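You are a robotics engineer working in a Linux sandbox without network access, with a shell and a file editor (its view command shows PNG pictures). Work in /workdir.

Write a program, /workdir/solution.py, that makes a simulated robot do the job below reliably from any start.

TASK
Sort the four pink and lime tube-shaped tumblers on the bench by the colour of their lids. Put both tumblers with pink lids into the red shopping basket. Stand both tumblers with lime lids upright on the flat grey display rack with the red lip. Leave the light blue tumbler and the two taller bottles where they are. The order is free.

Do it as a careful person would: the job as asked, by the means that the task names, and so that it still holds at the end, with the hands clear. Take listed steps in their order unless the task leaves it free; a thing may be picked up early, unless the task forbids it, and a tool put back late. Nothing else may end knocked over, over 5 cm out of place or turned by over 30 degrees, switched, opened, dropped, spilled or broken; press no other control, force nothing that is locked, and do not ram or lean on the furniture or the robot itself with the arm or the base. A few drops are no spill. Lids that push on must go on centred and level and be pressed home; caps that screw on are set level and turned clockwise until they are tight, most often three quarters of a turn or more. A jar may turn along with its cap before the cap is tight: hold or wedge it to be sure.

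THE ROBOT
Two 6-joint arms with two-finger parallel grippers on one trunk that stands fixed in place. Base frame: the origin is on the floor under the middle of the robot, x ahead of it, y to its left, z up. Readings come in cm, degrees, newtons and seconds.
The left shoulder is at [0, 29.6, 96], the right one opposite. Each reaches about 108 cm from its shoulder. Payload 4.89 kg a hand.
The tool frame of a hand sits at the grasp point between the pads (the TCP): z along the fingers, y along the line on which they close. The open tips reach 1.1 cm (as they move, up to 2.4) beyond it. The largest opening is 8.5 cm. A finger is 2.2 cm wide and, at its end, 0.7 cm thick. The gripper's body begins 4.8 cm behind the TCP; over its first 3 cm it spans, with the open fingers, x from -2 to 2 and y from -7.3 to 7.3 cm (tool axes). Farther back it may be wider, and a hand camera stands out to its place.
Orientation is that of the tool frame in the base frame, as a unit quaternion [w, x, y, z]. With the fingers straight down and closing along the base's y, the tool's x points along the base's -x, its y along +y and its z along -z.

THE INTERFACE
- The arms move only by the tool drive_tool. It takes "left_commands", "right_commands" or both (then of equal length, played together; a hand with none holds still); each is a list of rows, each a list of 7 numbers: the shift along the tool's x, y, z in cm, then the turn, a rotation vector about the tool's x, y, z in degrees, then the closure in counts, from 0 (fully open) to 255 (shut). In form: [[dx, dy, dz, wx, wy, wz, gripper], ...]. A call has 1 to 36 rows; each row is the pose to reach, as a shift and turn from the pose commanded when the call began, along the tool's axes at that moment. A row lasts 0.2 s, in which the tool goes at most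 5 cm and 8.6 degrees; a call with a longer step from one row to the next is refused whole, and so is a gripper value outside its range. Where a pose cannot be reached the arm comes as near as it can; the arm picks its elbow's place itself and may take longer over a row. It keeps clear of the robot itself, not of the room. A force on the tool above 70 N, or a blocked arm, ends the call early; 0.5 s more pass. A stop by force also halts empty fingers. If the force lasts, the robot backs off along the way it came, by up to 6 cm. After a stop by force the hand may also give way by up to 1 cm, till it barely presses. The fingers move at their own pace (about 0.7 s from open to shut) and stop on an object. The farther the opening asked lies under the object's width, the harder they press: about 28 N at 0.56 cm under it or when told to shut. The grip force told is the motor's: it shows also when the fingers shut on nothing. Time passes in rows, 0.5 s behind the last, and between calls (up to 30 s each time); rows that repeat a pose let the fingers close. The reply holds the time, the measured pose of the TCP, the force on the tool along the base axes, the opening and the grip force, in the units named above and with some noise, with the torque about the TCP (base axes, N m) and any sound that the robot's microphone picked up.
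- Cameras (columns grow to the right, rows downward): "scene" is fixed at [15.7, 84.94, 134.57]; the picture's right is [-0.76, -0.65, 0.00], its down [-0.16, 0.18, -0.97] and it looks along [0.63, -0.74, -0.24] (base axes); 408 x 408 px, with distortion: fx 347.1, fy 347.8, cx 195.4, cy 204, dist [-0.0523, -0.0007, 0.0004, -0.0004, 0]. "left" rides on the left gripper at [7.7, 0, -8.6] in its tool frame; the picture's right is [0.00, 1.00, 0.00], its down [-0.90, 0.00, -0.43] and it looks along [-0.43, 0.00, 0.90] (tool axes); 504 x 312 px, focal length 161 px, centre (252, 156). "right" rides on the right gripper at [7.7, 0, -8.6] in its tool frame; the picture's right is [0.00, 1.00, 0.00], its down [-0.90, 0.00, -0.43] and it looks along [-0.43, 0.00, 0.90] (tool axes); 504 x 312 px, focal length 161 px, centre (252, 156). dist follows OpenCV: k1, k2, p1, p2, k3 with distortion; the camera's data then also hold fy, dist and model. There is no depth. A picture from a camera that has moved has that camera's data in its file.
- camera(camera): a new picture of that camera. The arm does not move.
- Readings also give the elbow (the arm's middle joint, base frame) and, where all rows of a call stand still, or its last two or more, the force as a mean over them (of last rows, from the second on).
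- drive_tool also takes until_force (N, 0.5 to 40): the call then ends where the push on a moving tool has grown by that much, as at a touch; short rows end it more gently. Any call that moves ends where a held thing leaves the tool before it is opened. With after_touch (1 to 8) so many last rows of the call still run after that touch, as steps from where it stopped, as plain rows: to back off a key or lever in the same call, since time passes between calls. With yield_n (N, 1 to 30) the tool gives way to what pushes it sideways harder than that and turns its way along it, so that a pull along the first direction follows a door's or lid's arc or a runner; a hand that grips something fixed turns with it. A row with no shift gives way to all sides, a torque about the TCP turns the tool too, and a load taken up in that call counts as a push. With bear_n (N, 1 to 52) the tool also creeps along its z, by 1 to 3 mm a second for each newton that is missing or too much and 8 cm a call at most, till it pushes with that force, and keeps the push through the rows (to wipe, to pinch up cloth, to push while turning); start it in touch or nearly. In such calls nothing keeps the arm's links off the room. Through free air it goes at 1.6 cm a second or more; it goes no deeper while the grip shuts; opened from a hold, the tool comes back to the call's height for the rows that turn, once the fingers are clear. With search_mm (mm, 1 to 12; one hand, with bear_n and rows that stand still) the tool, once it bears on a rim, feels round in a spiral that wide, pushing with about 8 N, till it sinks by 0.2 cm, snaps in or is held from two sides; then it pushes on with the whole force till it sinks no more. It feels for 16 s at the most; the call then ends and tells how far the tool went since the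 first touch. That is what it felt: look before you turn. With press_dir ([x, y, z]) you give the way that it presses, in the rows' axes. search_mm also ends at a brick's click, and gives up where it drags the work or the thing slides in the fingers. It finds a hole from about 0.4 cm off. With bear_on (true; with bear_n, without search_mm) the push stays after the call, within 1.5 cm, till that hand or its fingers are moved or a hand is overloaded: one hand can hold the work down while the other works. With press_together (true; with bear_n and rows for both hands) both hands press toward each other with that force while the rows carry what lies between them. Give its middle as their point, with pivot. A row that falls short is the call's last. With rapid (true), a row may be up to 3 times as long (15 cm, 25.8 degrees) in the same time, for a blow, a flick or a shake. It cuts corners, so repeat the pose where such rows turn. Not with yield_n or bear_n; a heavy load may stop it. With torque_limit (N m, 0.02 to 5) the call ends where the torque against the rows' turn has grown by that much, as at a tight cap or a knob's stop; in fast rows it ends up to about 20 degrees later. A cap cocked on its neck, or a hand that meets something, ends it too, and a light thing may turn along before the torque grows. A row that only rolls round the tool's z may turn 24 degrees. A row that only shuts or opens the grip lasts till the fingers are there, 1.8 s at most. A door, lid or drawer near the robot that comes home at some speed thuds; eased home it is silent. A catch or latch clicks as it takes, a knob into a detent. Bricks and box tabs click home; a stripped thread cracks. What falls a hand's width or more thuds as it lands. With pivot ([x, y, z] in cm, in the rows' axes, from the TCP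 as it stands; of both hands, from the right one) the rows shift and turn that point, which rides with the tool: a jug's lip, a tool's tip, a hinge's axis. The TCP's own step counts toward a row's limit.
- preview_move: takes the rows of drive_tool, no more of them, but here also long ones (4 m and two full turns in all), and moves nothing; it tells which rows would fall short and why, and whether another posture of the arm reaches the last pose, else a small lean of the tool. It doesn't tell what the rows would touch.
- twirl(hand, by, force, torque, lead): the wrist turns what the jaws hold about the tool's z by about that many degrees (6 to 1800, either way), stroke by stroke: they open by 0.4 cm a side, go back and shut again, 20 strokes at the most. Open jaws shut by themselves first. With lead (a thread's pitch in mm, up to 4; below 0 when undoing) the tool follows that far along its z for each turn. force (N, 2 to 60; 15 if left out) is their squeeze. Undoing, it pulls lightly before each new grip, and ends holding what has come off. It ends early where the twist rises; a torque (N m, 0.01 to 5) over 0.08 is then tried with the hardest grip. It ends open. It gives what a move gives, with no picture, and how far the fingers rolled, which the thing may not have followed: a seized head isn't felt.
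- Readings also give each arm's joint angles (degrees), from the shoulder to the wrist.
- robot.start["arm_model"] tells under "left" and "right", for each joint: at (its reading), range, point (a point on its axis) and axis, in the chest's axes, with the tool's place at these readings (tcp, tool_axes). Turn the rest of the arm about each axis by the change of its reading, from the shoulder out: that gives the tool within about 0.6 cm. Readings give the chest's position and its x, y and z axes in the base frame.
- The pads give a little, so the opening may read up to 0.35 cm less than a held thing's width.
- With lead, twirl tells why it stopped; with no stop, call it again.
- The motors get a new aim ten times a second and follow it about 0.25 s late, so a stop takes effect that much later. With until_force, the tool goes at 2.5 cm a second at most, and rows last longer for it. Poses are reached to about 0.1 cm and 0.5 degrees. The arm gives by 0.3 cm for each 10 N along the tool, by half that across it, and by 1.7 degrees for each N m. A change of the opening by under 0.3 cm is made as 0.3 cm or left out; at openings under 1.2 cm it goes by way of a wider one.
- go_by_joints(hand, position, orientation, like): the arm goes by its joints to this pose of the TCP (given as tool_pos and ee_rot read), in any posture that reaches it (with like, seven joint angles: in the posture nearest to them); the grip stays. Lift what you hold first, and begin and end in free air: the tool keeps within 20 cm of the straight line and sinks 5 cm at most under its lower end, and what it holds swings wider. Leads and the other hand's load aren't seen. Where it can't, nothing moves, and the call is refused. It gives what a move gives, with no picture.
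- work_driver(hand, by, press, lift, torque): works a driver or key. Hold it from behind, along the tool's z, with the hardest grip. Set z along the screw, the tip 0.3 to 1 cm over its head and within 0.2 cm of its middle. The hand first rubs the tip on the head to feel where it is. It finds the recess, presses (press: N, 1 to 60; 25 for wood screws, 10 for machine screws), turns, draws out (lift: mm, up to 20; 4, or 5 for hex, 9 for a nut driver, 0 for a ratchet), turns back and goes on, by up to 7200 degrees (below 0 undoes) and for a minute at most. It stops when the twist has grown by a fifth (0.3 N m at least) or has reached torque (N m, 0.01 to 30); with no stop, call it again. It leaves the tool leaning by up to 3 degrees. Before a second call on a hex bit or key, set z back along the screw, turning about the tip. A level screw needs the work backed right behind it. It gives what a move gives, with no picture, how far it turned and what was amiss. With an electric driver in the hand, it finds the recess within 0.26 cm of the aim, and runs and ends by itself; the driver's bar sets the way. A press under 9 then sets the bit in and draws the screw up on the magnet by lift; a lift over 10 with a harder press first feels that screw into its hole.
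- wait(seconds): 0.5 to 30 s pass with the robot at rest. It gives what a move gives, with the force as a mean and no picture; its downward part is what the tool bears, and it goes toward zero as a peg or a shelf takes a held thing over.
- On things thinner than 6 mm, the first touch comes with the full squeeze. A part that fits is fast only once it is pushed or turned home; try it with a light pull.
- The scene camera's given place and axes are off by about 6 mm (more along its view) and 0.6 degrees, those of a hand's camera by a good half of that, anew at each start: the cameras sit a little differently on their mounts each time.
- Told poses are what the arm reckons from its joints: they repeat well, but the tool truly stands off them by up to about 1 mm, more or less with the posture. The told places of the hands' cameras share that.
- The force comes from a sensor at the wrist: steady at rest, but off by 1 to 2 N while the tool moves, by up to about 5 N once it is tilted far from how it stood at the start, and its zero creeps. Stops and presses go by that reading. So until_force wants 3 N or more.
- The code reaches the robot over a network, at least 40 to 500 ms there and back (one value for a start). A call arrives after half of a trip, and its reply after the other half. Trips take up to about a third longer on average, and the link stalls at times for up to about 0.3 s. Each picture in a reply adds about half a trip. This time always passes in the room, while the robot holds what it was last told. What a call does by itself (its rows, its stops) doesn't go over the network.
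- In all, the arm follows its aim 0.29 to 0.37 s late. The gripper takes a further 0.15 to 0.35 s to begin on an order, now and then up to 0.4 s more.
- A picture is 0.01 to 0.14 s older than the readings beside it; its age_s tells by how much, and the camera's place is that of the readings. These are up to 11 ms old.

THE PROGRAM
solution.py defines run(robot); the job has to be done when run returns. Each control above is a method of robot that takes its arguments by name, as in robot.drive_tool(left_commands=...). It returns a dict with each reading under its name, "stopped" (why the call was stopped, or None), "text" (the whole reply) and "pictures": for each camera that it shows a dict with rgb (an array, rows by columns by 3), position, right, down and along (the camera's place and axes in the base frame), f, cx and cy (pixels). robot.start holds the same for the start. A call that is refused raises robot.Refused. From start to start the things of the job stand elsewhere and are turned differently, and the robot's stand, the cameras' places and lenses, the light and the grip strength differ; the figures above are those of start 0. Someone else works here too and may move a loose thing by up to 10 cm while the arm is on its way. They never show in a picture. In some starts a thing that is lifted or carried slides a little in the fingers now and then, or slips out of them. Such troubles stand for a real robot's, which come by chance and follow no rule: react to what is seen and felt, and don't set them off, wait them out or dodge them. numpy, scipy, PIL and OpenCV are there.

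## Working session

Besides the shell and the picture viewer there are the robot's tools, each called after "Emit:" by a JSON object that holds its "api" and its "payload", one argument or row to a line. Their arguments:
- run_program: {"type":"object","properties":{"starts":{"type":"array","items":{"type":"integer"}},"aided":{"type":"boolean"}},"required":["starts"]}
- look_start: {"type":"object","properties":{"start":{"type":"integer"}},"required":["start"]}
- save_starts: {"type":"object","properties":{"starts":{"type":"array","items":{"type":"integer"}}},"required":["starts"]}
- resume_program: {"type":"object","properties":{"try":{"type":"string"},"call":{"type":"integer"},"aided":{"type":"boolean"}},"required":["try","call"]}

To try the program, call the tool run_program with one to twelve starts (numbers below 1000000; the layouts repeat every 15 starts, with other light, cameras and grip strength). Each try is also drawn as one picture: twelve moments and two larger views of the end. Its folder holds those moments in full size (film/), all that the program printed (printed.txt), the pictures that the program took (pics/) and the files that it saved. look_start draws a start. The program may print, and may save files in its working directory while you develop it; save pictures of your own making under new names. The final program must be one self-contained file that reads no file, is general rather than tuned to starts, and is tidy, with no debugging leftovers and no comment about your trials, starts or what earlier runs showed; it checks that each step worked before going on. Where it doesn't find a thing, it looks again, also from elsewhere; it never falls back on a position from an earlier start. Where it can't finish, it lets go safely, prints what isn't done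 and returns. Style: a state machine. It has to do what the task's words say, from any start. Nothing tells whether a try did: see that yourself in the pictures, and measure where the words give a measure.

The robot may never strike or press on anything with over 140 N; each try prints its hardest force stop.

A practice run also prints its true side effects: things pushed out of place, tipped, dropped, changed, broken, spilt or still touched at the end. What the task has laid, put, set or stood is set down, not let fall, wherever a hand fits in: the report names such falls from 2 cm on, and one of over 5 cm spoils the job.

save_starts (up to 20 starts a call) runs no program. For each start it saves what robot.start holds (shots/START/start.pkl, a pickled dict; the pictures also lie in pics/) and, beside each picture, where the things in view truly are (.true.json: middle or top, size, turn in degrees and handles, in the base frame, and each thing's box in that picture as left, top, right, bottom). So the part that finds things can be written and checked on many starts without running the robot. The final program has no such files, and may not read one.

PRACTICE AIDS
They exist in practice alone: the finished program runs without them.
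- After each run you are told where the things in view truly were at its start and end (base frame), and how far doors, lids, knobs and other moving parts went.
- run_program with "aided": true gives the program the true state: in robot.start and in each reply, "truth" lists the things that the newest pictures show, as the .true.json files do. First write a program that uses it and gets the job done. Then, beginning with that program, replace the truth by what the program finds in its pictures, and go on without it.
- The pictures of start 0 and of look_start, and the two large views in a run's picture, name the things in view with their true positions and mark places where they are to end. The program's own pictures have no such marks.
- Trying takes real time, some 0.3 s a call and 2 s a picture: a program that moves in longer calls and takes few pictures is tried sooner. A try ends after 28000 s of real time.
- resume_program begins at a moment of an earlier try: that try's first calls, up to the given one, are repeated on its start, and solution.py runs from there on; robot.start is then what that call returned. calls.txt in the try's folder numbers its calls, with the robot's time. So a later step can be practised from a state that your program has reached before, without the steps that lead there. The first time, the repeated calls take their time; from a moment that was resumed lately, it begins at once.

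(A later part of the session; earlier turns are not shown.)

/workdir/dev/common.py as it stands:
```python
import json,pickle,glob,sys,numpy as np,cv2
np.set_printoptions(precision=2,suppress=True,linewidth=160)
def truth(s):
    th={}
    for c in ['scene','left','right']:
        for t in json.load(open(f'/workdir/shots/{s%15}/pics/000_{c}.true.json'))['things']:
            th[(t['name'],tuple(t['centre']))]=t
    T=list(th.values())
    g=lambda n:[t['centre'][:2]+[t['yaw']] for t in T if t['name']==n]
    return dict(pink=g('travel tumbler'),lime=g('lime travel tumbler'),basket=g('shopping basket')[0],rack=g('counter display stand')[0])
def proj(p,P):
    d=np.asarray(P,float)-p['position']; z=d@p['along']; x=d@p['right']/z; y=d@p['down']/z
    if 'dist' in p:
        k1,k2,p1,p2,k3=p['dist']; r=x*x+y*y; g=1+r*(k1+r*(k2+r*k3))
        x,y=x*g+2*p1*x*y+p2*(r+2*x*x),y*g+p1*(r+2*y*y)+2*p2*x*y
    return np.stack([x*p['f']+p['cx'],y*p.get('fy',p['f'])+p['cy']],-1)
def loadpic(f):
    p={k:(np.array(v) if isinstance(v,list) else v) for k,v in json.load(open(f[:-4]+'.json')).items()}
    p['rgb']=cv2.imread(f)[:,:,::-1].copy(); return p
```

```bash
cd /workdir/dev; cat p2_see.py
```

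```text
# ---------------------------------------------------------------- perception

SEARCH_X, SEARCH_Y = (50, 135), (-70, 80)
BYSTANDERS = {"light blue": (3.5, 21.0), "blue": (4.5, 28.0), "peach": (5.0, 32.0)}


def rounded_outline(half, corner, height):
    points = ring(corner, height, 24) @ turned("z", 7.5)[:3, :3]
    points[:, :2] += np.sign(points[:, :2]) * (np.array(half) - corner)
    return points


TUMBLER_SHAPE = np.concatenate([ring(RADIUS, end * (HALF_LENGTH - 0.3), 24) for end in (-1, 1)])
SHAPE = {
    "basket": np.concatenate([rounded_outline(BASKET_FOOT, 3.0, 0.0),
                              rounded_outline(BASKET_RIM, 4.0, BASKET_HEIGHT - 2),
                              rounded_outline(BASKET_RIM, 4.0, BASKET_HEIGHT + 0.4)]),
    "rack": np.concatenate([grid((-RACK_HALF[0], RACK_HALF[0]), (-RACK_HALF[1],), (FLOOR["rack"],)),
                            grid((-RACK_HALF[0], RACK_HALF[0]), (RACK_HALF[1],), (1, RACK_BACK))])}


def ramp(value, zero, one):
    return np.clip((value - zero) / (one - zero), 0, 1)


def disc(radius):
    return cv2.getStructuringElement(cv2.MORPH_ELLIPSE, (2 * radius + 1, 2 * radius + 1))


class View:
    """A hand camera's picture, split into soft colour masks relative to the bench's colour."""

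    def __init__(self, picture, robot_spheres, bench_colour=None):
        self.position = np.array(picture["position"], float)
        self.axes = np.column_stack([picture[name] for name in ("right", "down", "along")])
        self.focal, self.middle = picture["f"], np.array([picture["cx"], picture["cy"]]) - 0.5
        self.rgb = picture["rgb"].astype(np.float32) + 1
        self.height, self.width = self.rgb.shape[:2]
        self.blocked = self.painted(robot_spheres)
        smooth = cv2.GaussianBlur(self.rgb, (0, 0), 0.8)
        self.bench_colour = self.find_bench_colour(smooth) if bench_colour is None else bench_colour
        r, g, b = np.moveaxis(smooth / self.bench_colour, -1, 0)
        red, blue, bright = np.log(r / g), np.log(b / g), np.maximum(r, g)
        lit = ramp(bright, 0.3, 0.45)
        masks = {
            "lime": ramp(blue, -0.3, -0.55) * ramp(red, 0.12, 0.0),
            "pink": (ramp(red + blue, 0.12, 0.21) * ramp(red, 0.06, 0.11) * ramp(red, 0.61, 0.5)
                     * ramp(blue - 0.4 * np.maximum(red - 0.3, 0), -0.06, -0.02)),
            "rack": ramp(blue - red, 0.08, 0.17) * ramp(red, -0.22, -0.14) * ramp(red, 0.14, 0.06),
            "light blue": ramp(red, -0.14, -0.22) * ramp(blue, 0.0, 0.08) * ramp(blue, 0.45, 0.35),
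            "peach": ramp(red, 0.1, 0.19) * ramp(red, 0.58, 0.44) * ramp(blue, -0.06, -0.12)}
        self.masks = {name: cv2.morphologyEx(mask * lit, cv2.MORPH_OPEN, disc(2))
                      for name, mask in masks.items()}
        self.masks["blue"] = ramp(blue, 0.45, 0.6) * ramp(red, -0.1, -0.25)
        self.masks["red"] = ramp(red, 0.35, 0.55) * ramp(r, 0.15, 0.25) * (1 - self.masks["pink"])
        self.masks["lip"] = ramp(red, 0.0, 0.4) * (1 - self.masks["pink"])
        self.masks["dark"] = ramp(bright, 0.6, 0.45)

    def project(self, points):
        """Pixels of points, and pixels per cm at their distance."""
        local = (points - self.position) @ self.axes
        scale = self.focal / np.maximum(local[..., 2], 1.0)
        return local[..., :2] * scale[..., None] + self.middle, scale

    def index(self, pixels):
        """Flat indices of pixels; those off the picture point one past its end."""
        u, v = np.moveaxis(np.rint(pixels).astype(int), -1, 0)
        inside = (u >= 0) & (u < self.width) & (v >= 0) & (v < self.height)
        return np.where(inside, v * self.width + u, self.width * self.height)

    def sample(self, image, points):
        return np.append(image, 0)[self.index(self.project(points)[0])]

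    def painted(self, spheres):
        mask = np.zeros((self.height, self.width), np.float32)
        spheres = spheres[(spheres[:, :3] - self.position) @ self.axes[:, 2] > 1.5 * spheres[:, 3]]
        for pixel, scale, radius in zip(*self.project(spheres[:, :3]), spheres[:, 3]):
            cv2.circle(mask, tuple(int(c) for c in pixel), int((radius + 0.25) * scale), 1, -1)
        return mask

    def outline(self, points):
        return cv2.convexHull(self.project(points)[0].astype(np.float32))[:, 0]

    def silhouette(self, points, margin=0):
        mask = np.zeros((self.height, self.width), np.float32)
        cv2.fillConvexPoly(mask, np.rint(self.outline(points)).astype(np.int32), 1)
        return cv2.dilate(mask, disc(margin))

    def find_bench_colour(self, image):
        points = grid(np.arange(68, 120.0), np.arange(-50, 70.0), (BENCH_TOP,))
        colours = np.column_stack([self.sample(image[..., i] * (1 - self.blocked), points) for i in range(3)])
        colours = colours[colours.min(1) > 0.7 * colours.max(1)]
        tint = np.log(colours[:, ::2] / colours[:, 1:2])
        common = tint[::20][(cdist(tint[::20], tint[::4]) < 0.04).sum(1).argmax()]
        return np.median(colours[np.linalg.norm(tint - common, axis=1) < 0.05], axis=0).astype(np.float32)

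    def weights(self, mask, unsure):
        """+1 where the mask holds, -1 where it does not, 0 where something may be in the way."""
        return mask - (1 - mask) * (1 - np.clip(unsure + self.blocked, 0, 1))

    def behind_basket(self, basket, points):
        start, eye = to_local(basket, points), to_local(basket, self.position)
        share = np.clip((BASKET_HEIGHT + 1 - start[..., 2]) / np.maximum(eye[2] - start[..., 2], 1), 0, 1)
        inside = np.array([basket_wall(start + (eye - start) * (share * part)[..., None]) < 1.5 * part
                           for part in np.linspace(0, 1, 5)])
        return (inside != inside[0]).any(0)


class Evidence:
    """Weight images of several views, summed to a fraction of a pixel over a body's silhouette."""

    def __init__(self, views, weights):
        self.views, self.weights = views, list(weights)
        self.tables = [np.cumsum(np.pad(w, ((0, 0), (1, 0))), axis=1) for w in self.weights]

    def totals(self, points):
        totals = []
        for view, table in zip(self.views, self.tables):
            hull = view.outline(points)
            hull = np.roll(hull, -hull[:, 1].argmin(), axis=0)
            last = hull[:, 1].argmax()
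            rows = np.arange(max(np.ceil(hull[0, 1]), 0), min(hull[last, 1], view.height - 1))
            edges = np.sort([np.interp(rows, edge[:, 1], edge[:, 0])
                             for edge in (hull[:last + 1], np.vstack([hull[last:], hull[:1]])[::-1])], axis=0)
            sums = map_coordinates(table, [[rows, rows], edges + 0.5], order=1, mode="nearest")
            totals.append((sums[1] - sums[0]).sum())
        return np.array(totals)

    def areas(self, points):
        return np.array([cv2.contourArea(view.outline(points)) + 1 for view in self.views])

    def shares(self, points):
        """For each view, how well the silhouette is borne out, from -1 to 1."""
        return self.totals(points) / self.areas(points)

    def fit(self, shape, pose, shifts=((1, 0, 0), (0, 1, 0)), turns=(), step=1.0):
        """Shifts and turns a pose along the given axes until the shape fits best."""
        shifts, turns = np.reshape(shifts, (-1, 3)), np.reshape(turns, (-1, 3))
        sizes = np.sqrt(self.areas(to_base(pose, shape)))

        def moved(x):
            turn = cv2.Rodrigues(0.08 * x[len(shifts):] @ turns)[0]
            return frame(turn @ pose[:3, :3], pose[:3, 3] + x[:len(shifts)] @ shifts)

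        def misfit(x):
            return 0.002 * x @ x - (self.totals(to_base(moved(x), shape)) / sizes).sum()

        count = len(shifts) + len(turns)
        simplex = step * (np.vstack([np.zeros(count), np.eye(count)]) - 0.25)
        options = {"initial_simplex": simplex, "xatol": 0.02, "fatol": 0.01, "maxfev": 400}
        return moved(minimize(misfit, simplex[0], method="Nelder-Mead", options=options).x)


def basket_mask(view, pose):
    """The red patch that lies where the basket is thought to be, with handles and holes filled."""
    expected = view.silhouette(to_base(pose, SHAPE["basket"]))
    red = cv2.morphologyEx((view.masks["red"] > 0.5).astype(np.uint8), cv2.MORPH_CLOSE, disc(3))
    count, labels = cv2.connectedComponents(cv2.morphologyEx(red, cv2.MORPH_OPEN, disc(5)))
    share = np.bincount(labels.ravel(), expected.ravel(), count) / np.bincount(labels.ravel(), None, count)
    core = ((share > 0.4)[labels] & (labels > 0)).astype(np.uint8)
    mask = np.maximum(view.masks["red"], view.masks["dark"] * (1 - view.blocked))
    mask = cv2.morphologyEx(mask, cv2.MORPH_CLOSE, disc(2))
    handle = 2.2 * view.project(pose[:3, 3] + BASKET_HEIGHT * UP)[1]
    mask *= cv2.distanceTransform(1 - core, cv2.DIST_L2, 3) < min(handle, 20)
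    if core.any():
        cv2.fillConvexPoly(mask, cv2.convexHull(cv2.findNonZero(core)), 1)
    return mask


def fit_container(views, name, pose, basket=None):
    """Refines the pose of the basket or the rack; also tells how well it is borne out."""
    weights = []
    for view in views:
        unsure = cv2.dilate(view.masks["pink"] + view.masks["lime"], disc(2))
        if name == "basket":
            mask = basket_mask(view, pose)
        else:
            covered = view.silhouette(to_base(basket, SHAPE["basket"]), 3)
            mask = cv2.morphologyEx(np.maximum(view.masks["rack"], view.masks["red"]), cv2.MORPH_CLOSE, disc(2))
            mask, unsure = mask * (1 - covered), unsure + covered
        weights.append(view.weights(mask, unsure))
    evidence = Evidence(views, weights)
    pose = evidence.fit(SHAPE[name], pose, turns=UP, step=2.0)
    return pose, evidence.shares(to_base(pose, SHAPE[name])).max()


def lip_redness(views, rack):
    strip = to_base(rack, grid(np.arange(-18, 19), np.linspace(-3, 3, 25) - RACK_HALF[1], (RACK_LIP,)))
    return sum(np.median(view.sample(view.masks["lip"], strip).reshape(-1, 25).max(1)) for view in views)


def find_container(views, name, basket=None):
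    """Searches the whole bench for the basket or the rack. None if it is not seen."""
    if name == "basket":
        marks = [("red", rounded_outline(BASKET_MOUTH, 3.0, BASKET_HEIGHT - 3)[::2], 1.0),
                 ("red", grid((-14, -5, 5, 14), (-8, 0, 8), (1,)), 1.0),
                 ("red", rounded_outline(np.add(BASKET_RIM, 4), 14.0, BASKET_HEIGHT)[::2], -0.5)]
    else:
        marks = [("rack", grid((-17, -6, 6, 17), (-10, 0, 11), (FLOOR["rack"],)), 1.0),
                 ("rack", rounded_outline(np.add(RACK_HALF, 4), 10.0, FLOOR["rack"])[::2], -0.5)]
    places = grid(np.arange(*SEARCH_X, 2.0), np.arange(*SEARCH_Y, 2.0), (BENCH_TOP,))
    yaws = np.arange(0, 180, 10)
    scores = np.zeros((len(yaws), len(places)))
    for view in views:
        for colour, points, weight in marks:
            soft = cv2.GaussianBlur(view.masks[colour], (0, 0), 2)
            for i, yaw in enumerate(yaws):
                scores[i] += weight * view.sample(soft, places[:, None] + to_base(turned("z", yaw), points)).mean(1)
    i, j = np.unravel_index(scores.argmax(), scores.shape)
    pose, share = fit_container(views, name, turned("z", yaws[i], places[j]), basket)
    if name == "rack":
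        pose = max(pose, pose @ turned("z", 180), key=lambda option: lip_redness(views, option))
        pose, share = fit_container(views, name, pose, basket)
    return pose if share > 0.5 else None


def tumbler_evidence(views, world, tumbler, taken=None):
    """What speaks for and against a tumbler near its supposed place."""
    weights = []
    axis = to_base(tumbler.pose, grid((0,), (0,), (-8, 0, 8)))
    for view in views:
        others = np.zeros_like(view.blocked)
        for other in world.without(tumbler).tumblers:
            others = np.maximum(others, view.silhouette(to_base(other.pose, TUMBLER_SHAPE), 2))
        unsure = others + sum(view.masks[colour] for colour in GOAL if colour != tumbler.colour)
        if view.behind_basket(world.basket, axis).any():
            unsure += 0.9 * view.silhouette(to_base(world.basket, SHAPE["basket"]), 1)
        weights.append(view.weights(view.masks[tumbler.colour] * (1 - 0.9 * others), unsure))
    return Evidence(views, weights)


class TumblerSearch:
    """Scores every spot on the bench for a standing or lying tube of a colour."""

    def __init__(self, views, world):
        self.views, self.world = views, world
        xs, ys = np.arange(*SEARCH_X, 1.0), np.arange(*SEARCH_Y, 1.0)
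        self.size = (len(xs), len(ys))
        self.spots = grid(xs, ys, (BENCH_TOP,))
        self.floors = np.select([basket_wall(to_local(world.basket, self.spots)) < 0,
                                 rectangle_distance(to_local(world.rack, self.spots), RACK_HALF) < 0],
                                [FLOOR["basket"], FLOOR["rack"]])
        levels = np.array([RADIUS, 7.0, 11.0, 15.0, 18.0, 19.7])
        points = self.spots[:, None] + (self.floors[:, None] + levels)[..., None] * UP
        self.in_wall = abs(basket_wall(to_local(world.basket, points))) < RADIUS - 1.3
        self.indices = []
        for view in views:
            pixels = view.project(points[:, :, None] + ring(0.7 * RADIUS, 0, 6))[0]
            pixels[view.behind_basket(world.basket, points)] = -1
            self.indices.append(view.index(pixels))

    def level_scores(self, colour):
        scores = []
        for view, index in zip(self.views, self.indices):
            known = np.zeros_like(view.blocked)
            for tumbler in self.world.tumblers:
                known = np.maximum(known, view.silhouette(to_base(tumbler.pose, TUMBLER_SHAPE), 2)
                                   * cv2.dilate(view.masks[tumbler.colour], disc(1)))
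            unsure = known + sum(view.masks[other] for other in GOAL if other != colour)
            weights = view.weights(view.masks[colour] * (1 - known), unsure)
            scores.append(np.append(weights, np.float32(0))[index].mean(-1))
        return np.where(self.in_wall, -1.0, np.sum(scores, axis=0) / 2)

    def bystander(self, colour):
        scores = self.level_scores(colour).mean(1)
        return (*self.spots[scores.argmax(), :2], *BYSTANDERS[colour]) if scores.max() > 0.5 else None

    def next_tumbler(self, colour):
        """The best tumbler of the colour that the world does not hold yet, or None."""
        levels = self.level_scores(colour)
        upright = levels.mean(1)
        guesses = []
        for _ in range(3):
            i = upright.argmax()
            guesses.append((upright[i], standing(*self.spots[i, :2], self.floors[i]), (), 1.1))
            upright[np.linalg.norm(self.spots - self.spots[i], axis=1) < RADIUS] = -1
        yaws, flat = np.arange(0, 180, 10), []
        for yaw in yaws:
            kernel = np.zeros((15, 15), np.float32)
            for x, y, _ in np.rint(to_base(turned("z", yaw), grid(np.linspace(-7, 7, 7), (0,), (0,)))):
                kernel[7 + int(x), 7 + int(y)] = 1 / 7
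            flat.append(cv2.filter2D(levels[:, 0].reshape(self.size), -1, kernel).ravel())
        k, i = np.unravel_index(np.argmax(flat), np.shape(flat))
        guesses.append((flat[k][i], lying(*self.spots[i, :2], self.floors[i], yaws[k]), UP, 1.0))
        best, found = 0.0, None
        for score, pose, turns, favour in guesses:
            if score < max(0.18, 0.75 * max(guess[0] for guess in guesses)):
                continue
            evidence = tumbler_evidence(self.views, self.world, Tumbler(colour, pose))
            pose = evidence.fit(TUMBLER_SHAPE, pose, turns=turns)
            body = to_base(pose, TUMBLER_SHAPE)
            merit = favour * evidence.shares(body) @ np.sqrt(evidence.areas(body))
            if merit > best:
                best, found = merit, Tumbler(colour, pose)
        return found


def allow_for_tilt(views, world, tumbler):
    """Frees the pose of a tumbler that plainly leans on something."""
    evidence = tumbler_evidence(views, world, tumbler)
    before = np.sort(evidence.shares(to_base(tumbler.pose, TUMBLER_SHAPE)))
    if before[0] < 0.8:
        pose = evidence.fit(TUMBLER_SHAPE, tumbler.pose, np.eye(3), tumbler.pose[:3, :2].T, 2.0)
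        after = np.sort(evidence.shares(to_base(pose, TUMBLER_SHAPE)))
        if pose[:3, 2] @ tumbler.pose[:3, 2] < 0.99 and after[-2] > 0.55 and (after - before).mean() > 0.08:
            tumbler.pose = pose


def find_world(views):
    """Everything on the bench, from overview pictures. None if basket or rack is not seen."""
    basket = find_container(views, "basket")
    rack = None if basket is None else find_container(views, "rack", basket)
    if rack is None:
        return None
    world = World(basket, rack)
    search = TumblerSearch(views, world)
    for colour in sorted(GOAL) * PER_COLOUR:
        world.tumblers += filter(None, [search.next_tumbler(colour)])
    for tumbler in world.tumblers:
        allow_for_tilt(views, world, tumbler)
    world.bystanders = list(filter(None, map(search.bystander, BYSTANDERS)))
    return world


def relocate(views, world, tumbler):
    """The tumbler's pose from a close look near its supposed place, or None if it is not there."""
    evidence = tumbler_evidence(views, world, tumbler)
    pose = evidence.fit(TUMBLER_SHAPE, tumbler.pose, turns=() if tumbler.upright else UP)
    return pose if agreement(views, world, tumbler, pose) > 0.35 else None


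def agreement(views, world, tumbler, pose):
    """From -1 to 1: how far the visible part of the silhouette has the tumbler's colour. NaN if hidden."""
    evidence = tumbler_evidence(views, world, tumbler)
    body = to_base(pose, TUMBLER_SHAPE)
    visible = Evidence(views, map(abs, evidence.weights)).shares(body).sum()
    return evidence.shares(body).sum() / visible if visible > 0.3 else np.nan


def differs(pose, other, shape, limit):
    return np.linalg.norm(to_base(pose, shape) - to_base(other, shape), axis=1).max() > limit


def scene_changed(views, world, target):
    """Tells whether anything but the target has left the place that the world has for it."""
    for name in SHAPE:
        pose, share = fit_container(views, name, getattr(world, name), world.basket)
        if differs(pose, getattr(world, name), SHAPE[name], 3.5) and share > 0.5:
            return True
    return any(agreement(views, world, t, t.pose) < 0.1 for t in world.without(target).tumblers)


def seam_contrast(view, pose):
    """Depth of the dark line under the lid, if the lid is at the end that the pose says."""
    eye = to_local(pose, view.position)
    angles = np.arctan2(eye[1], eye[0]) + np.linspace(-0.7, 0.7, 15)
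    heights = HALF_LENGTH - LID_HEIGHT + np.arange(-1.4, 1.45, 0.05)
    angle, height = grid(angles, heights).T
    points = to_base(pose, np.column_stack([RADIUS * np.cos(angle), RADIUS * np.sin(angle), height]))
    shade = map_coordinates(view.rgb[..., :2].sum(2), view.project(points)[0].T[::-1], order=1, mode="nearest")
    profile = np.log(shade).reshape(len(angles), -1).mean(0)
    return (np.minimum(profile[:-16], profile[16:]) - profile[8:-8]).max()


def held_pose(views, world, colour, tool, expected):
    """Where the tumbler sits in the fingers, which let it slide and swing between their pads."""
    evidence = tumbler_evidence(views, world, Tumbler(colour, expected))
    slid = Evidence(views[:1], evidence.weights[:1]).fit(TUMBLER_SHAPE, expected, tool[:3, :3].T, step=0.6)
    swung = evidence.fit(TUMBLER_SHAPE, slid, tool[:3, :3].T, tool[:3, 1])
    shares = [evidence.shares(to_base(pose, TUMBLER_SHAPE)) for pose in (slid, swung)]
    plain = swung[:3, 2] @ slid[:3, 2] < np.cos(np.radians(5)) and shares[1].sum() > shares[0].sum() + 0.15
    return swung if plain and shares[1].min() > 0.4 else slid
```

```bash
cd /workdir/dev; cat p3_plan.py p4_drive.py
```

```text
# ---------------------------------------------------------------- planning

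HOVER, TRAVEL_HEIGHT = 10.0, BENCH_TOP + 34.0
LEAST_GAP, GOOD_GAP = 0.3, 2.5
RELAY_COST = 5.0


@dataclass
class Move:
    """One pick and place. The grip is the tool's pose in the tumbler's frame."""
    planner: "Planner"
    grip: np.ndarray
    place: np.ndarray
    ground: str
    upright: bool
    cost: float


def gap_cost(gap):
    return np.where(gap < LEAST_GAP, np.inf, 2 * np.maximum(GOOD_GAP - gap, 0) ** 2)


class Planner:
    """Finds grips, places and paths for one arm and one tumbler that keep clear of the rest."""

    def __init__(self, arm, idle_arm, world, tumbler):
        self.arm, self.tumbler, self.world = arm, tumbler, world.without(tumbler)
        self.idle_arm, idle = idle_arm, idle_arm.lookout
        self.idle = np.concatenate([idle_arm.chain(idle_arm.solve(idle))[1][0, ::2],
                                    carried(idle, np.array([[1.0, 0, -6, 9.5]]))])

    def gaps(self, poses, opening=FULL_OPENING):
        links = self.arm.chain(self.arm.solve(poses))[1]
        hand = carried(poses, np.concatenate([HAND_BODY, finger_spheres(opening)]))
        coarse = np.concatenate([links[:, ::4], carried(poses, np.array([[1.0, 0, -6, 9.5]]))], 1)
        apart = (cdist(coarse[..., :3].reshape(-1, 3), self.idle[:, :3]) - self.idle[:, 3]).min(1)
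        apart = (apart.reshape(coarse.shape[:2]) - coarse[..., 3]).min(1) - 2
        return np.minimum(self.world.clearance(np.concatenate([links, hand], 1)), apart)

    def way_out(self, pose):
        """Stops for the open hand: the pose, hovering clear of the tumbler, and at travel height."""
        hover = self.arm.drawn_in(shifted(pose, HOVER * UP), unit(np.cross(pose[:3, 1], UP)))
        return pose, hover, self.arm.drawn_in(shifted(hover, max(TRAVEL_HEIGHT - hover[2, 3], 0) * UP))

    def rank(self, poses, costs, count):
        """The cheapest few of the poses, as (cost, pose), with the way in and out counted."""
        q = self.arm.solve(poses)
        usable = self.arm.allows(q)
        poses, q = poses[usable], np.degrees(q[usable])
        costs = (costs[usable] + (np.maximum(35 - q[:, 2], 0) / 15) ** 2 + ((q[:, 4] - 80) / 50) ** 2
                 + np.maximum(abs(q[:, 5]) - 165, 0) / 10 + (160 - q[:, 5]) / 600)
        best = []
        order = np.argsort(costs)
        for batch in np.array_split(order, 1 + len(order) // 100):
            if not len(batch) or (len(best) == count and costs[batch[0]] >= best[-1][0]):
                break
            bounds = costs[batch] + gap_cost(self.gaps(poses[batch]))
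            for bound, i in sorted(zip(bounds, batch))[:2 * count]:
                if bound >= (best[-1][0] if len(best) == count else np.inf):
                    break
                way = self.arm.route(*self.way_out(poses[i]))
                cost = np.inf if way is None else costs[i] + gap_cost(self.gaps(way).min())
                if np.isfinite(cost):
                    best = sorted(best + [(float(cost), poses[i])], key=lambda b: b[0])[:count]
        return best

    def lift_off(self, start, grip):
        """Stops that raise the held tumbler a little, and away from anything it stands close to."""
        load = carried(np.linalg.inv(grip), TUMBLER_BODY)
        steps = np.concatenate([ring(reach, 0.8, count) for reach, count in ((0, 1), (2, 12), (4, 12))])
        room = []
        for step in steps:
            poses = np.array([shifted(start, step + rise * UP) for rise in (2, 8)])
            room.append(min(GOOD_GAP, self.world.clearance(carried(poses, load)).min(),
                            np.nan_to_num(self.gaps(poses[:1], 2 * RADIUS)[0], nan=-9) + 1))
        step = steps[np.argmax(room - 0.1 * np.linalg.norm(steps, axis=1))]
        return [start, shifted(start, 0.8 * UP)] + [self.arm.drawn_in(shifted(start, step + rise * UP))
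                                                    for rise in (0, 2)]

    def carry(self, start, end, grip):
        """(cost, stops) that take the lifted tumbler up, across and down to just over the end."""
        load = carried(np.linalg.inv(grip), TUMBLER_BODY)
        ends = (start, shifted(end, 3 * UP))
        bottoms = [carried(pose, load)[:, 2].min() - 0.4 - BENCH_TOP for pose in ends]
        best = (np.inf, None)
        for height in (2.8, RACK_LIP + 3, RACK_BACK + 3, 2 * HALF_LENGTH + 3, BASKET_HEIGHT + 4.5):
            tops = [self.arm.drawn_in(shifted(pose, max(height - bottom, 0) * UP))
                    for pose, bottom in zip(ends, bottoms)]
            stops = [start, *tops, ends[1]]
            path = self.arm.route(*stops)
            if path is None or (abs(self.arm.solve(path)[:, 5]) > self.arm.high[5] + 0.03).any():
                continue
            gap = min(self.gaps(path, 2 * RADIUS).min() + 0.5, self.world.clearance(carried(path, load)).min())
            cost = gap_cost(gap) + height / 15 + len(path) / 100
            if cost < best[0]:
                best = (float(cost), stops)
            if gap >= GOOD_GAP:
                break
        return best

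    def spots(self, ground):
        """Places (x, y) on the named ground, with a cost for being near an edge or a neighbour."""
        world = self.world
        if ground == "bench":
            known = [to_base(pose, grid((-a, a), (-b, b), (0,))) for pose, (a, b) in
                     ((world.basket, BASKET_FOOT), (world.rack, RACK_HALF))]
            hull = cv2.convexHull(np.concatenate(known)[:, :2].astype(np.float32))
            spots = grid(np.arange(60, 100, 3.0), np.arange(-30, 46, 3.0))
            spots = spots[[cv2.pointPolygonTest(hull, tuple(spot), True) > -9 for spot in spots]]
            costs = np.hypot(spots[:, 0] - 80, spots[:, 1] - 8) / 12
        else:
            pose, half = (world.basket, BASKET_FOOT) if ground == "basket" else (world.rack, RACK_HALF)
            local = grid(*(np.linspace(5 - h, h - 5, int(h - 5)) for h in half), (0,))
            spots = to_base(pose, local)[:, :2]
            costs = (np.maximum(rectangle_distance(local, half) + 9, 0) / 3) ** 2
            if not any(world.ground(t.centre) == ground for t in world.tumblers):
                costs += np.maximum(6 - abs(local[:, 0]), 0) / 3
        for other in world.tumblers:
            level = np.column_stack([spots, np.full(len(spots), other.centre[2])])
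            costs += (np.maximum(10 - cylinder_distance(to_local(other.pose, level)), 0) / 3) ** 2
        return spots, costs

    def rests(self, ground, upright):
        """Poses in which the tumbler could be set down, with their costs."""
        spots, costs = self.spots(ground)
        turns = np.array([turned("z", yaw) for yaw in range(0, 360, 10 if upright else 15)])
        model = standing(0, 0, FLOOR[ground]) if upright else lying(0, 0, FLOOR[ground], 0)
        poses = np.tile(turns @ model, (len(spots), 1, 1))
        poses[:, :2, 3] = np.repeat(spots, len(turns), axis=0)
        costs = np.repeat(costs, len(turns))
        if ground == "bench" and not upright:
            costs += 3 * (1 + poses[:, 0, 2])
        raised = carried(poses, TUMBLER_BODY) + (0, 0, GOOD_GAP, 0)
        costs += gap_cost(self.world.clearance(raised))
        if ground == "bench":
            beside = rectangle_distance(to_local(self.world.rack, raised[..., :3]), RACK_HALF)
            costs += gap_cost((beside - raised[..., 3]).min(1))
        return poses[np.isfinite(costs)], costs[np.isfinite(costs)]

    def grips(self):
        """Ways to hold the tumbler: (cost, grip, turns of that grip about the tumbler's axis)."""
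        if not self.tumbler.fallen:
            for lean in (38, 30, 44, 50, 20, 56):
                depth = min(2.7 / np.cos(np.radians(lean)), 4.5)
                grip = leaning((0, 0, HALF_LENGTH - depth), 0, lean)
                yield ((lean - 38) / 20) ** 2, grip, range(0, 360, 5)
        else:
            for lean, height in ((90, 0), (70, 2), (110, -2), (55, 4), (125, -4), (45, 6)):
                for roll in (0, 180):
                    grip = leaning((-0.3, 0, height), 0, lean) @ turned("z", roll)
                    body = carried(grip, HAND_BODY)
                    if (cylinder_distance(body) - body[:, 3]).min() > 0.5:
                        yield abs(height) / 6, grip, (0, -15, 15, -30, 30)

    def best_move(self, ground, upright, extra_cost):
        """The cheapest way to pick the tumbler up and set it down on the ground, or None."""
        rests, rest_costs = self.rests(ground, upright)
        best = None
        for grip_cost, grip, turns in self.grips():
            picks = self.tumbler.pose @ np.array([turned("z", turn) @ grip for turn in turns])
            picks = self.rank(picks, grip_cost + extra_cost + 3 * abs(picks[:, 2, 1]), 3)
            if not picks or (best and picks[0][0] >= best.cost - 1):
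                continue
            places = self.rank(rests @ grip, rest_costs, 4)
            for pick_cost, pick in picks:
                held = np.linalg.inv(self.tumbler.pose) @ pick
                cost, place = self.best_place(self.lift_off(pick, held)[-1], held, places)
                if pick_cost + cost < (best.cost if best else np.inf):
                    best = Move(self, held, place, ground, upright, pick_cost + cost)
                    if cost < places[0][0] + 3:
                        break
        return best

    def best_place(self, start, grip, places):
        best = (np.inf, None)
        for cost, place in places:
            carry_cost = self.carry(start, place, grip)[0]
            if cost + carry_cost < best[0]:
                best = (cost + carry_cost, place)
            if carry_cost < 3:
                break
        return best

    def onward(self, start, grip, ground, upright):
        """A new move for the tumbler while it is held, or None."""
        rests, costs = self.rests(ground, upright)
        places = self.rank(rests @ grip, costs + np.linalg.norm(rests[:, :2, 3] - start[:2, 3], axis=1) / 20, 6)
        cost, place = self.best_place(start, grip, places)
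        return None if place is None else Move(self, grip, place, ground, upright, cost)


def cheapest(moves):
    return min(filter(None, moves), key=lambda move: move.cost, default=None)


def plan_move(arms, world, tumbler, may_relay):
    """The best move for a tumbler: to its goal, or else to a handier place on the bench."""
    planners = [Planner(arms[a], arms[b], world, tumbler) for a, b in (SIDES, SIDES[::-1])]
    goal = GOAL[tumbler.colour]
    ends = [(goal, True, 0.0)]
    if tumbler.fallen and goal == "basket":
        ends.append((goal, False, 0.0))
    if may_relay:
        ends.append(("bench", True, RELAY_COST))
        if tumbler.fallen:
            ends.append(("bench", False, 2 * RELAY_COST))
    best = None
    for ground, upright, extra_cost in ends:
        if best is None or best.cost > extra_cost:
            best = cheapest([best] + [p.best_move(ground, upright, extra_cost) for p in planners])
    return best


# ---------------------------------------------------------------- motion

ROW_TIME, ROWS_PER_CALL = 0.2, 36
FREE_SPEED, CARRY_SPEED, CAREFUL_SPEED, TOUCH_SPEED = 22.0, 14.0, 3.0, 1.2


def paced(path, speed):
    """Picks poses along a path, one for each row, starting and ending gently."""
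    turns = Rotation.from_matrix(path[:, :3, :3])
    between = (turns[:-1].inv() * turns[1:]).as_rotvec()
    rows = np.maximum(np.linalg.norm(np.diff(path[:, :3, 3], axis=0), axis=1) / (speed * ROW_TIME),
                      np.degrees(np.linalg.norm(between, axis=1)) / min(8.0, 1 + speed / 3))
    clock = np.concatenate([[0], np.cumsum(rows + 1e-6)])
    count = int(np.ceil(clock[-1])) + 2
    steps = np.minimum(3, np.minimum(np.arange(1, count + 1), np.arange(count, 0, -1)))
    at = np.interp(np.cumsum(steps) / steps.sum() * clock[-1], clock, np.arange(len(path)))
    leg = np.minimum(at.astype(int), len(path) - 2)
    part = (at - leg)[:, None]
    poses = path[leg].copy()
    poses[:, :3, 3] += part * (path[leg + 1, :3, 3] - path[leg, :3, 3])
    poses[:, :3, :3] = (turns[leg] * Rotation.from_rotvec(part * between[leg])).as_matrix()
    return poses


class Driver:
    """Sends poses given in the base frame to the robot and keeps its newest readings."""

    def __init__(self, robot):
        self.robot, self.reading = robot, robot.start
        self.closure = dict.fromkeys(SIDES, OPEN)

    def pose(self, arm):
        w, x, y, z = self.reading[arm.side + "_ee_rot"]
        return frame(Rotation.from_quat([x, y, z, w]).as_matrix(), self.reading[arm.side + "_tool_pos"])

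    def opening(self, arm):
        return self.reading[arm.side + "_grip_width"]

    def holds(self, arm):
        return abs(self.opening(arm) - 2 * RADIUS) < 0.7

    def send(self, poses_by_arm, **options):
        """Plays the poses, one a row. Tells whether they ran to their end without a stop."""
        count = max(map(len, poses_by_arm.values()))
        for chunk in np.array_split(np.arange(count), -(-count // ROWS_PER_CALL)):
            commands = {}
            for arm, poses in poses_by_arm.items():
                local = np.linalg.inv(self.pose(arm)) @ poses[np.minimum(chunk, len(poses) - 1)]
                commands[arm.side + "_commands"] = np.column_stack([
                    local[:, :3, 3], Rotation.from_matrix(local[:, :3, :3]).as_rotvec(degrees=True),
                    np.full(len(chunk), self.closure[arm.side])]).tolist()
            self.reading = self.robot.drive_tool(**commands, **options)
            if self.reading["stopped"]:
                return False
        return True

    def follow(self, arm, path, speed, **options):
        return self.send({arm: paced(path, speed)}, **options)

    def go(self, arm, pose, speed, **options):
        """A short straight move from where the tool is."""
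        return self.follow(arm, np.array([self.pose(arm), pose]), speed, **options)

    def travel(self, arm, stops, speed):
        """From where the tool is through the stops."""
        path = arm.route(self.pose(arm), *stops)
        return path is not None and self.follow(arm, path, speed)

    def set_fingers(self, arm, closure):
        self.closure[arm.side] = closure
        self.send({arm: np.array([self.pose(arm)] * 4)})

    def pause(self, seconds):
        self.reading = self.robot.wait(seconds=seconds)
```

```bash
cd /workdir/dev; cat p5_job.py debug.py ed.py load.py t3.py
```

```text
# ---------------------------------------------------------------- state machine

MAX_ROUNDS, MAX_RELAYS = 24, 8
OTHER_VIEWS = (((80, 14, 130), -35, 30), ((52, 22, 128), -30, 22), ((76, 46, 132), -8, 36))


class State(Enum):
    SURVEY = auto()
    SEARCH = auto()
    PLAN = auto()
    APPROACH = auto()
    GRIP = auto()
    LIFT = auto()
    CARRY = auto()
    SET_DOWN = auto()
    PUT_BACK = auto()
    LET_GO = auto()
    REPORT = auto()
    DONE = auto()


class Job:
    """Each state is the method of the same name, which returns the next state."""

    def __init__(self, robot):
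        self.robot, self.driver = robot, Driver(robot)
        self.arms = {side: Arm(side, robot.start) for side in SIDES}
        self.bench_colours = {}
        self.world = self.move = self.seat = None
        self.views, self.close_views = [], []
        self.fallen_poses = []
        self.relay_poses = []
        self.rounds = self.doubts = self.detours = self.lost = 0

    def run(self):
        state = State.SURVEY
        while state is not State.DONE:
            try:
                state = getattr(self, state.name.lower())()
            except self.robot.Refused as refusal:
                print(f"{state.name}: refused: {refusal}")
                state = self.after_refusal(state)

    def after_refusal(self, state):
        self.rounds += 1
        if self.move and state is not State.LET_GO:
            loaded = self.driver.holds(self.arm) and state is not State.PUT_BACK
            return State.PUT_BACK if loaded else State.LET_GO
        return State.SURVEY if self.rounds < MAX_ROUNDS else State.REPORT

    @property
    def planner(self):
        return self.move.planner

    @property
    def arm(self):
        return self.planner.arm

    @property
    def tumbler(self):
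        return self.planner.tumbler

    def look(self, *arms):
        spheres = {}
        for arm in self.arms.values():
            pose = self.driver.pose(arm)
            fingers = carried(pose, finger_spheres(self.driver.opening(arm)))
            body = np.concatenate([carried(pose, HAND_BODY), arm.chain(arm.solve(pose))[1][0]])
            spheres[arm] = fingers, body
        views = []
        for arm in arms:
            picture = self.robot.camera(camera=arm.side)["pictures"][arm.side]
            in_view = [part for other, parts in spheres.items() for part in parts[:1 if other is arm else 2]]
            views.append(View(picture, np.concatenate(in_view), self.bench_colours.get(arm.side)))
            self.bench_colours[arm.side] = views[-1].bench_colour
        return views

    def place_cameras(self, poses):
        paths = {arm: arm.route(self.driver.pose(arm), pose) for arm, pose in zip(self.arms.values(), poses)}
        paths = {arm: paced(path, FREE_SPEED) for arm, path in paths.items() if path is not None}
        if paths:
            self.driver.send(paths)

    def read_views(self):
        """Builds the world from the overview pictures and tells how many tumblers it lacks."""
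        self.world = find_world(self.views)
        if self.world is None:
            return np.inf
        for tumbler in self.world.tumblers:
            known = [pose for pose in self.fallen_poses if np.linalg.norm(pose[:3, 3] - tumbler.centre) < 6]
            if tumbler.fallen and known and known[-1][:3, 2] @ tumbler.pose[:3, 2] < 0:
                tumbler.pose = tumbler.pose @ turned("x", 180)
        return PER_COLOUR * len(GOAL) - len(self.world.tumblers)

    def survey(self):
        self.rounds += 1
        self.move = None
        self.place_cameras([arm.lookout for arm in self.arms.values()])
        self.bench_colours.clear()
        self.views, self.close_views = self.look(*self.arms.values()) + self.close_views, []
        return State.SEARCH if self.read_views() > self.lost else State.PLAN

    def search(self):
        for viewpoint in OTHER_VIEWS:
            self.place_cameras([arm.view_pose(*viewpoint) for arm in self.arms.values()])
            self.views += self.look(*self.arms.values())
            self.lost = self.read_views()
            if not self.lost:
                break
        self.place_cameras([arm.lookout for arm in self.arms.values()])
        return State.PLAN if self.world else State.REPORT

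    def plan(self):
        left = [t for t in self.world.tumblers if not self.world.is_sorted(t)]
        if self.rounds >= MAX_ROUNDS:
            return State.REPORT
        for tumbler in sorted(left, key=lambda t: t.centre[0]):
            relayed = any(np.linalg.norm(pose[:3, 3] - tumbler.centre) < 3 and tumbler.upright
                          for pose in self.relay_poses)
            may_relay = not relayed and len(self.relay_poses) < MAX_RELAYS
            self.move = cheapest([self.move, plan_move(self.arms, self.world, tumbler, may_relay)])
            if self.move and self.move.cost < 1.5:
                break
        return State.APPROACH if self.move else State.REPORT

    def approach(self):
        _, hover, high = self.planner.way_out(self.tumbler.pose @ self.move.grip)
        if not self.driver.travel(self.arm, [high, hover], FREE_SPEED):
            return State.LET_GO
        views = self.look(self.planner.idle_arm, self.arm)
        pose = relocate(views[1:], self.world, self.tumbler)
        if pose is None or differs(pose, self.tumbler.pose, TUMBLER_SHAPE, 2.0):
            print("The tumbler is not where it was seen; looking again.")
            self.close_views = views[1:]
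            return State.LET_GO
        if self.doubts < 2 and scene_changed(views, self.world, self.tumbler):
            print("Something on the bench has moved; looking again.")
            self.doubts += 1
            return State.LET_GO
        if self.tumbler.fallen:
            reverse = pose @ turned("x", 180)
            lid_end = max(pose, reverse, key=lambda option: seam_contrast(views[1], option))
            self.fallen_poses.append(lid_end)
            if lid_end is reverse and (self.move.upright or self.move.ground == "bench"):
                return State.LET_GO
        self.tumbler.pose = pose
        return State.GRIP

    def grip(self):
        self.doubts = self.detours = 0
        if not self.driver.go(self.arm, self.tumbler.pose @ self.move.grip, CAREFUL_SPEED, until_force=6):
            print("The open hand met something; looking again.")
            return State.LET_GO
        pose = relocate(self.look(self.arm), self.world, self.tumbler)
        if pose is None or np.linalg.norm(pose[:3, 3] - self.tumbler.centre) > 1.5:
            print("The tumbler is not between the fingers; looking again.")
            return State.LET_GO
        if self.tumbler.upright and differs(pose, self.tumbler.pose, TUMBLER_SHAPE, 0.5):
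            self.tumbler.pose = pose
            self.driver.go(self.arm, pose @ self.move.grip, CAREFUL_SPEED, until_force=6)
        self.driver.set_fingers(self.arm, SHUT)
        if not self.driver.holds(self.arm):
            print("The fingers did not close on the tumbler; trying again.")
            return State.LET_GO
        return State.LIFT

    def lift(self):
        self.seat = self.seat_in_hand(self.look(self.arm))
        stops = self.planner.lift_off(self.driver.pose(self.arm), self.move.grip)
        if not self.driver.travel(self.arm, stops[1:], CAREFUL_SPEED):
            return self.after_stop()
        return self.check_load() or State.CARRY

    def carry(self):
        stops = self.planner.carry(self.driver.pose(self.arm), self.move.place, self.move.grip)[1]
        if stops is None:
            return self.reroute()
        if not self.driver.travel(self.arm, stops[1:-1], CARRY_SPEED):
            return self.after_stop()
        return self.check_load() or State.SET_DOWN

    def set_down(self):
        if not self.driver.travel(self.arm, [shifted(self.move.place, 3 * UP)], CARRY_SPEED):
            return self.after_stop()
        if not self.touch_down(self.move.place):
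            return self.after_stop()
        if self.move.ground == "bench":
            rest = self.move.place @ np.linalg.inv(self.move.grip)
            self.relay_poses.append(rest)
            self.fallen_poses += [] if self.move.upright else [rest]
        return State.LET_GO

    def put_back(self):
        place = self.tumbler.pose @ self.move.grip
        way_in = self.planner.lift_off(place, self.move.grip)[:0:-1]
        stops = self.planner.carry(self.driver.pose(self.arm), shifted(way_in[0], -3 * UP), self.move.grip)[1]
        if stops is None or not self.driver.travel(self.arm, stops[1:] + way_in, CARRY_SPEED):
            here = self.driver.pose(self.arm)
            place = shifted(here, (place[2, 3] - here[2, 3]) * UP)
        self.touch_down(place)
        return State.LET_GO

    def let_go(self):
        if self.driver.closure[self.arm.side] != OPEN:
            self.driver.set_fingers(self.arm, OPEN)
        self.driver.travel(self.arm, self.planner.way_out(self.driver.pose(self.arm))[1:], CARRY_SPEED)
        return State.SURVEY

    def report(self):
        if self.world is None:
            print("Not done: the basket or the rack was not found.")
            return State.DONE
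        for colour, goal in GOAL.items():
            count = sum(t.colour == colour and self.world.is_sorted(t) for t in self.world.tumblers)
            where = "in the basket" if goal == "basket" else "upright on the rack"
            print(f"{'Done' if count == PER_COLOUR else 'Not done'}: "
                  f"{count} of {PER_COLOUR} {colour} tumblers seen {where}.")
        return State.DONE

    def touch_down(self, place):
        """Lowers the tumbler until it rests. Tells whether it does so at the expected height."""
        for _ in range(2):
            touched = not self.driver.go(self.arm, shifted(place, -3.5 * UP), TOUCH_SPEED, until_force=4)
            if self.driver.pose(self.arm)[2, 3] < place[2, 3] + 0.8 or not self.driver.holds(self.arm):
                return touched
        return self.driver.pose(self.arm)[2, 3] < place[2, 3] + 2.5

    def seat_in_hand(self, views):
        tool = self.driver.pose(self.arm)
        expected = tool @ np.linalg.inv(self.move.grip)
        return np.linalg.inv(tool) @ held_pose(views, self.planner.world, self.tumbler.colour, tool, expected)

    def check_load(self):
        """Checks grip and goal with the tumbler aloft. Returns a state if the plan has to change."""
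        if not self.driver.holds(self.arm):
            return self.after_stop()
        views = self.look(self.arm, self.planner.idle_arm)
        seat = self.seat_in_hand(views)
        changed = differs(seat, self.seat, TUMBLER_SHAPE, 0.8)
        if changed:
            print("The tumbler slid in the fingers.")
            self.seat, self.move.grip = seat, np.linalg.inv(seat)
        for name in SHAPE:
            world = self.planner.world
            pose, share = fit_container(views, name, getattr(world, name), world.basket)
            if differs(pose, getattr(world, name), SHAPE[name], 3.0) and share > 0.35:
                print(f"The {name} has moved.")
                world.move_container(name, pose)
                changed = True
        return self.reroute() if changed else None

    def reroute(self):
        self.detours += 1
        if self.detours <= 5:
            for ground in (self.move.ground, "bench"):
                move = self.planner.onward(self.driver.pose(self.arm), self.move.grip, ground, self.move.upright)
                if move:
                    self.move = move
                    return State.CARRY
        return State.PUT_BACK

    def after_stop(self):
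        self.driver.pause(0.5)
        if self.driver.holds(self.arm):
            return self.check_load() or self.reroute()
        print("The tumbler slipped out of the fingers.")
        return State.LET_GO


def run(robot):
    Job(robot).run()


import pickle, builtins, time
def print(*a):
    with open("log.txt","a") as f: builtins.print(*a,file=f)
class Spy:
    def __init__(s,r): s.r=r; s.start=r.start; s.Refused=r.Refused; s.shots=[]; s.state=''; s.job=None
    def camera(s,camera):
        r=s.r.camera(camera=camera); t=r.get('truth',[])
        s.shots.append((s.state,camera,r['pictures'][camera],t['things'] if isinstance(t,dict) else t,{k:v for k,v in s.job.driver.reading.items() if k!='pictures'})); return r
    def wait(s,**k): return s.r.wait(**k)
    def drive_tool(s,**k):
        r=s.r.drive_tool(**k)
        if r['stopped'] and not(s.state=='set_down' and 'as much as' in r['stopped']): print('   STOP',r['stopped'][:110])
        for key in r:
            if 'ound' in key or 'heard' in key: print('   SOUND',key,r[key])
        return r
def make(robot):
    np.set_printoptions(precision=1,suppress=True)
    spy=Spy(robot); job=Job(spy); spy.job=job
    def wrap(n):
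        f=getattr(job,n)
        def g():
            spy.state=n; t0=time.process_time(); k=len(spy.shots); nx=f(); r=job.driver.reading; msg=''
            if n in('survey','search') and job.world: msg=' '.join(f"{t.colour[0]}{t.centre}"+('' if t.upright else f"ax{t.pose[:3,2]}") for t in job.world.tumblers)+f" B{job.world.basket[:2,3]} R{job.world.rack[:2,3]}"
            elif n=='plan' and job.move: m=job.move; msg=f"{job.tumbler.colour} {job.arm.side} {job.tumbler.centre} z{(job.tumbler.pose@m.grip)[:3,2]} -> {m.ground} {m.upright} {m.place[:3,3]} z{m.place[:3,2]} c{m.cost:.1f}"
            elif job.move: msg=f"{job.driver.pose(job.arm)[:3,3]} w{job.driver.opening(job.arm)} F{r[job.arm.side+'_force']}"+(f" seat{job.seat[:3,3]}" if n in('lift','carry') else '')+(f" at{job.tumbler.centre}" if n=='approach' else '')
            print(f"{r['clock']} #{k} {n}>{nx.name} ({time.process_time()-t0:.1f}s) {msg}"); return nx
        setattr(job,n,g)
    for st in State:
        if st is not State.DONE: wrap(st.name.lower())
    return spy,job
def run(robot):
    spy,job=make(robot)
    try: job.run()
    finally: pickle.dump(spy.shots,open('shots.pkl','wb'))
class Ed:
    def __init__(s,f): s.f='/workdir/dev/'+f+'.py'; s.s=open(s.f).read()
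    def rep(s,a,b):
        assert s.s.count(a)==1,(s.s.count(a),a); s.s=s.s.replace(a,b); s.save()
    def span(s,a,b,new):
        i=s.s.index(a); j=s.s.index(b,i) if b else len(s.s); s.s=s.s[:i]+new+s.s[j:]; s.save()
    def save(s): open(s.f,'w').write(s.s)
from common import *
import time
for _f in ('p1_base','p2_see','p3_plan','p4_drive'): exec(compile(open(f'/workdir/dev/{_f}.py').read(),_f,'exec'))
START=pickle.load(open('/workdir/shots/0/start.pkl','rb'))
arms={s:Arm(s,START) for s in SIDES}
def rpose(r,s):
    w,x,y,z=r[s+'_ee_rot']; return frame(Rotation.from_quat([x,y,z,w]).as_matrix(),r[s+'_tool_pos'])
def spheres(r,c):
    o=SIDES[c=='left']; a=arms[o]; P=rpose(r,o)
    return np.concatenate([carried(rpose(r,c),finger_spheres(r[c+'_grip_width'])),carried(P,np.concatenate([HAND_BODY,finger_spheres(r[o+'_grip_width'])])),a.chain(a.solve(P))[1][0]])
def yawof(P): return np.degrees(np.arctan2(P[1,0],P[0,0]))
def draw(v,w):
    im=np.clip(v.rgb,0,255).astype(np.uint8).copy()
    L=[to_base(w.basket,SHAPE['basket']),to_base(w.rack,SHAPE['rack'])]+[to_base(t.pose,TUMBLER_SHAPE) for t in w.tumblers] if w else []
    m=v.masks; k=np.dstack([m['red']*.6+m['pink']+m['peach']*.8,m['lime']+m['pink']*.7+m['peach']*.4+m['light blue'],m['rack']+m['pink']+m['light blue']])+v.blocked[...,None]*.25
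    k=(np.clip(k,0,1)*255).astype(np.uint8)
    for P in L: cv2.polylines(im,[np.rint(v.outline(P)*8).astype(np.int32)],True,(0,255,255),1,cv2.LINE_AA,3)
    return im[:,:,::-1],k[:,:,::-1]
from common import *
import time
exec(open('dev/p1_base.py').read()); exec(open('dev/p3_plan.py').read())
d=pickle.load(open('shots/0/start.pkl','rb'))
arms={s:Arm(s,d) for s in SIDES}
def desc(P): 
    z=P[:3,2]; return f"{P[:3,3]} h{np.degrees(np.arctan2(z[1],z[0])):.0f} l{np.degrees(np.arccos(-z[2])):.0f}"
def tworld(s):
    t=truth(s)
    return World(turned('z',t['basket'][2],(*t['basket'][:2],80)),turned('z',t['rack'][2],(*t['rack'][:2],80)),[Tumbler(c,standing(*p[:2],0)) for c in ('pink','lime') for p in t[c]])
def play(w):
    for k in range(8):
        todo=sorted([t for t in w.tumblers if not w.is_sorted(t)],key=lambda t:t.centre[0])
        if not todo: return True
        t0=time.time()
        m=cheapest([plan_move(arms,w,t) for t in todo])
        if m is None: print('  STUCK'); return False
        pick=m.tumbler.pose@m.grip
        pl=Planner(m.arm,arms[SIDES[m.arm.side=='left']],w,m.tumbler)
        q=np.degrees(m.arm.solve([pick,m.place]))
        print(f"  {m.tumbler.colour} {m.arm.side[0]} {desc(pick)} -> {m.ground} {desc(m.place)} c{m.cost:.1f} gap{pl.gaps(np.array([pick,m.place]))} elb{q[:,2].round()} roll{q[:,5].round()} {time.time()-t0:.1f}s")
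        m.tumbler.pose=m.place@np.linalg.inv(m.grip)
if __name__=='__main__':
    np.set_printoptions(precision=1)
    for s in map(int,sys.argv[1:]):
        print(s); play(tworld(s))
```

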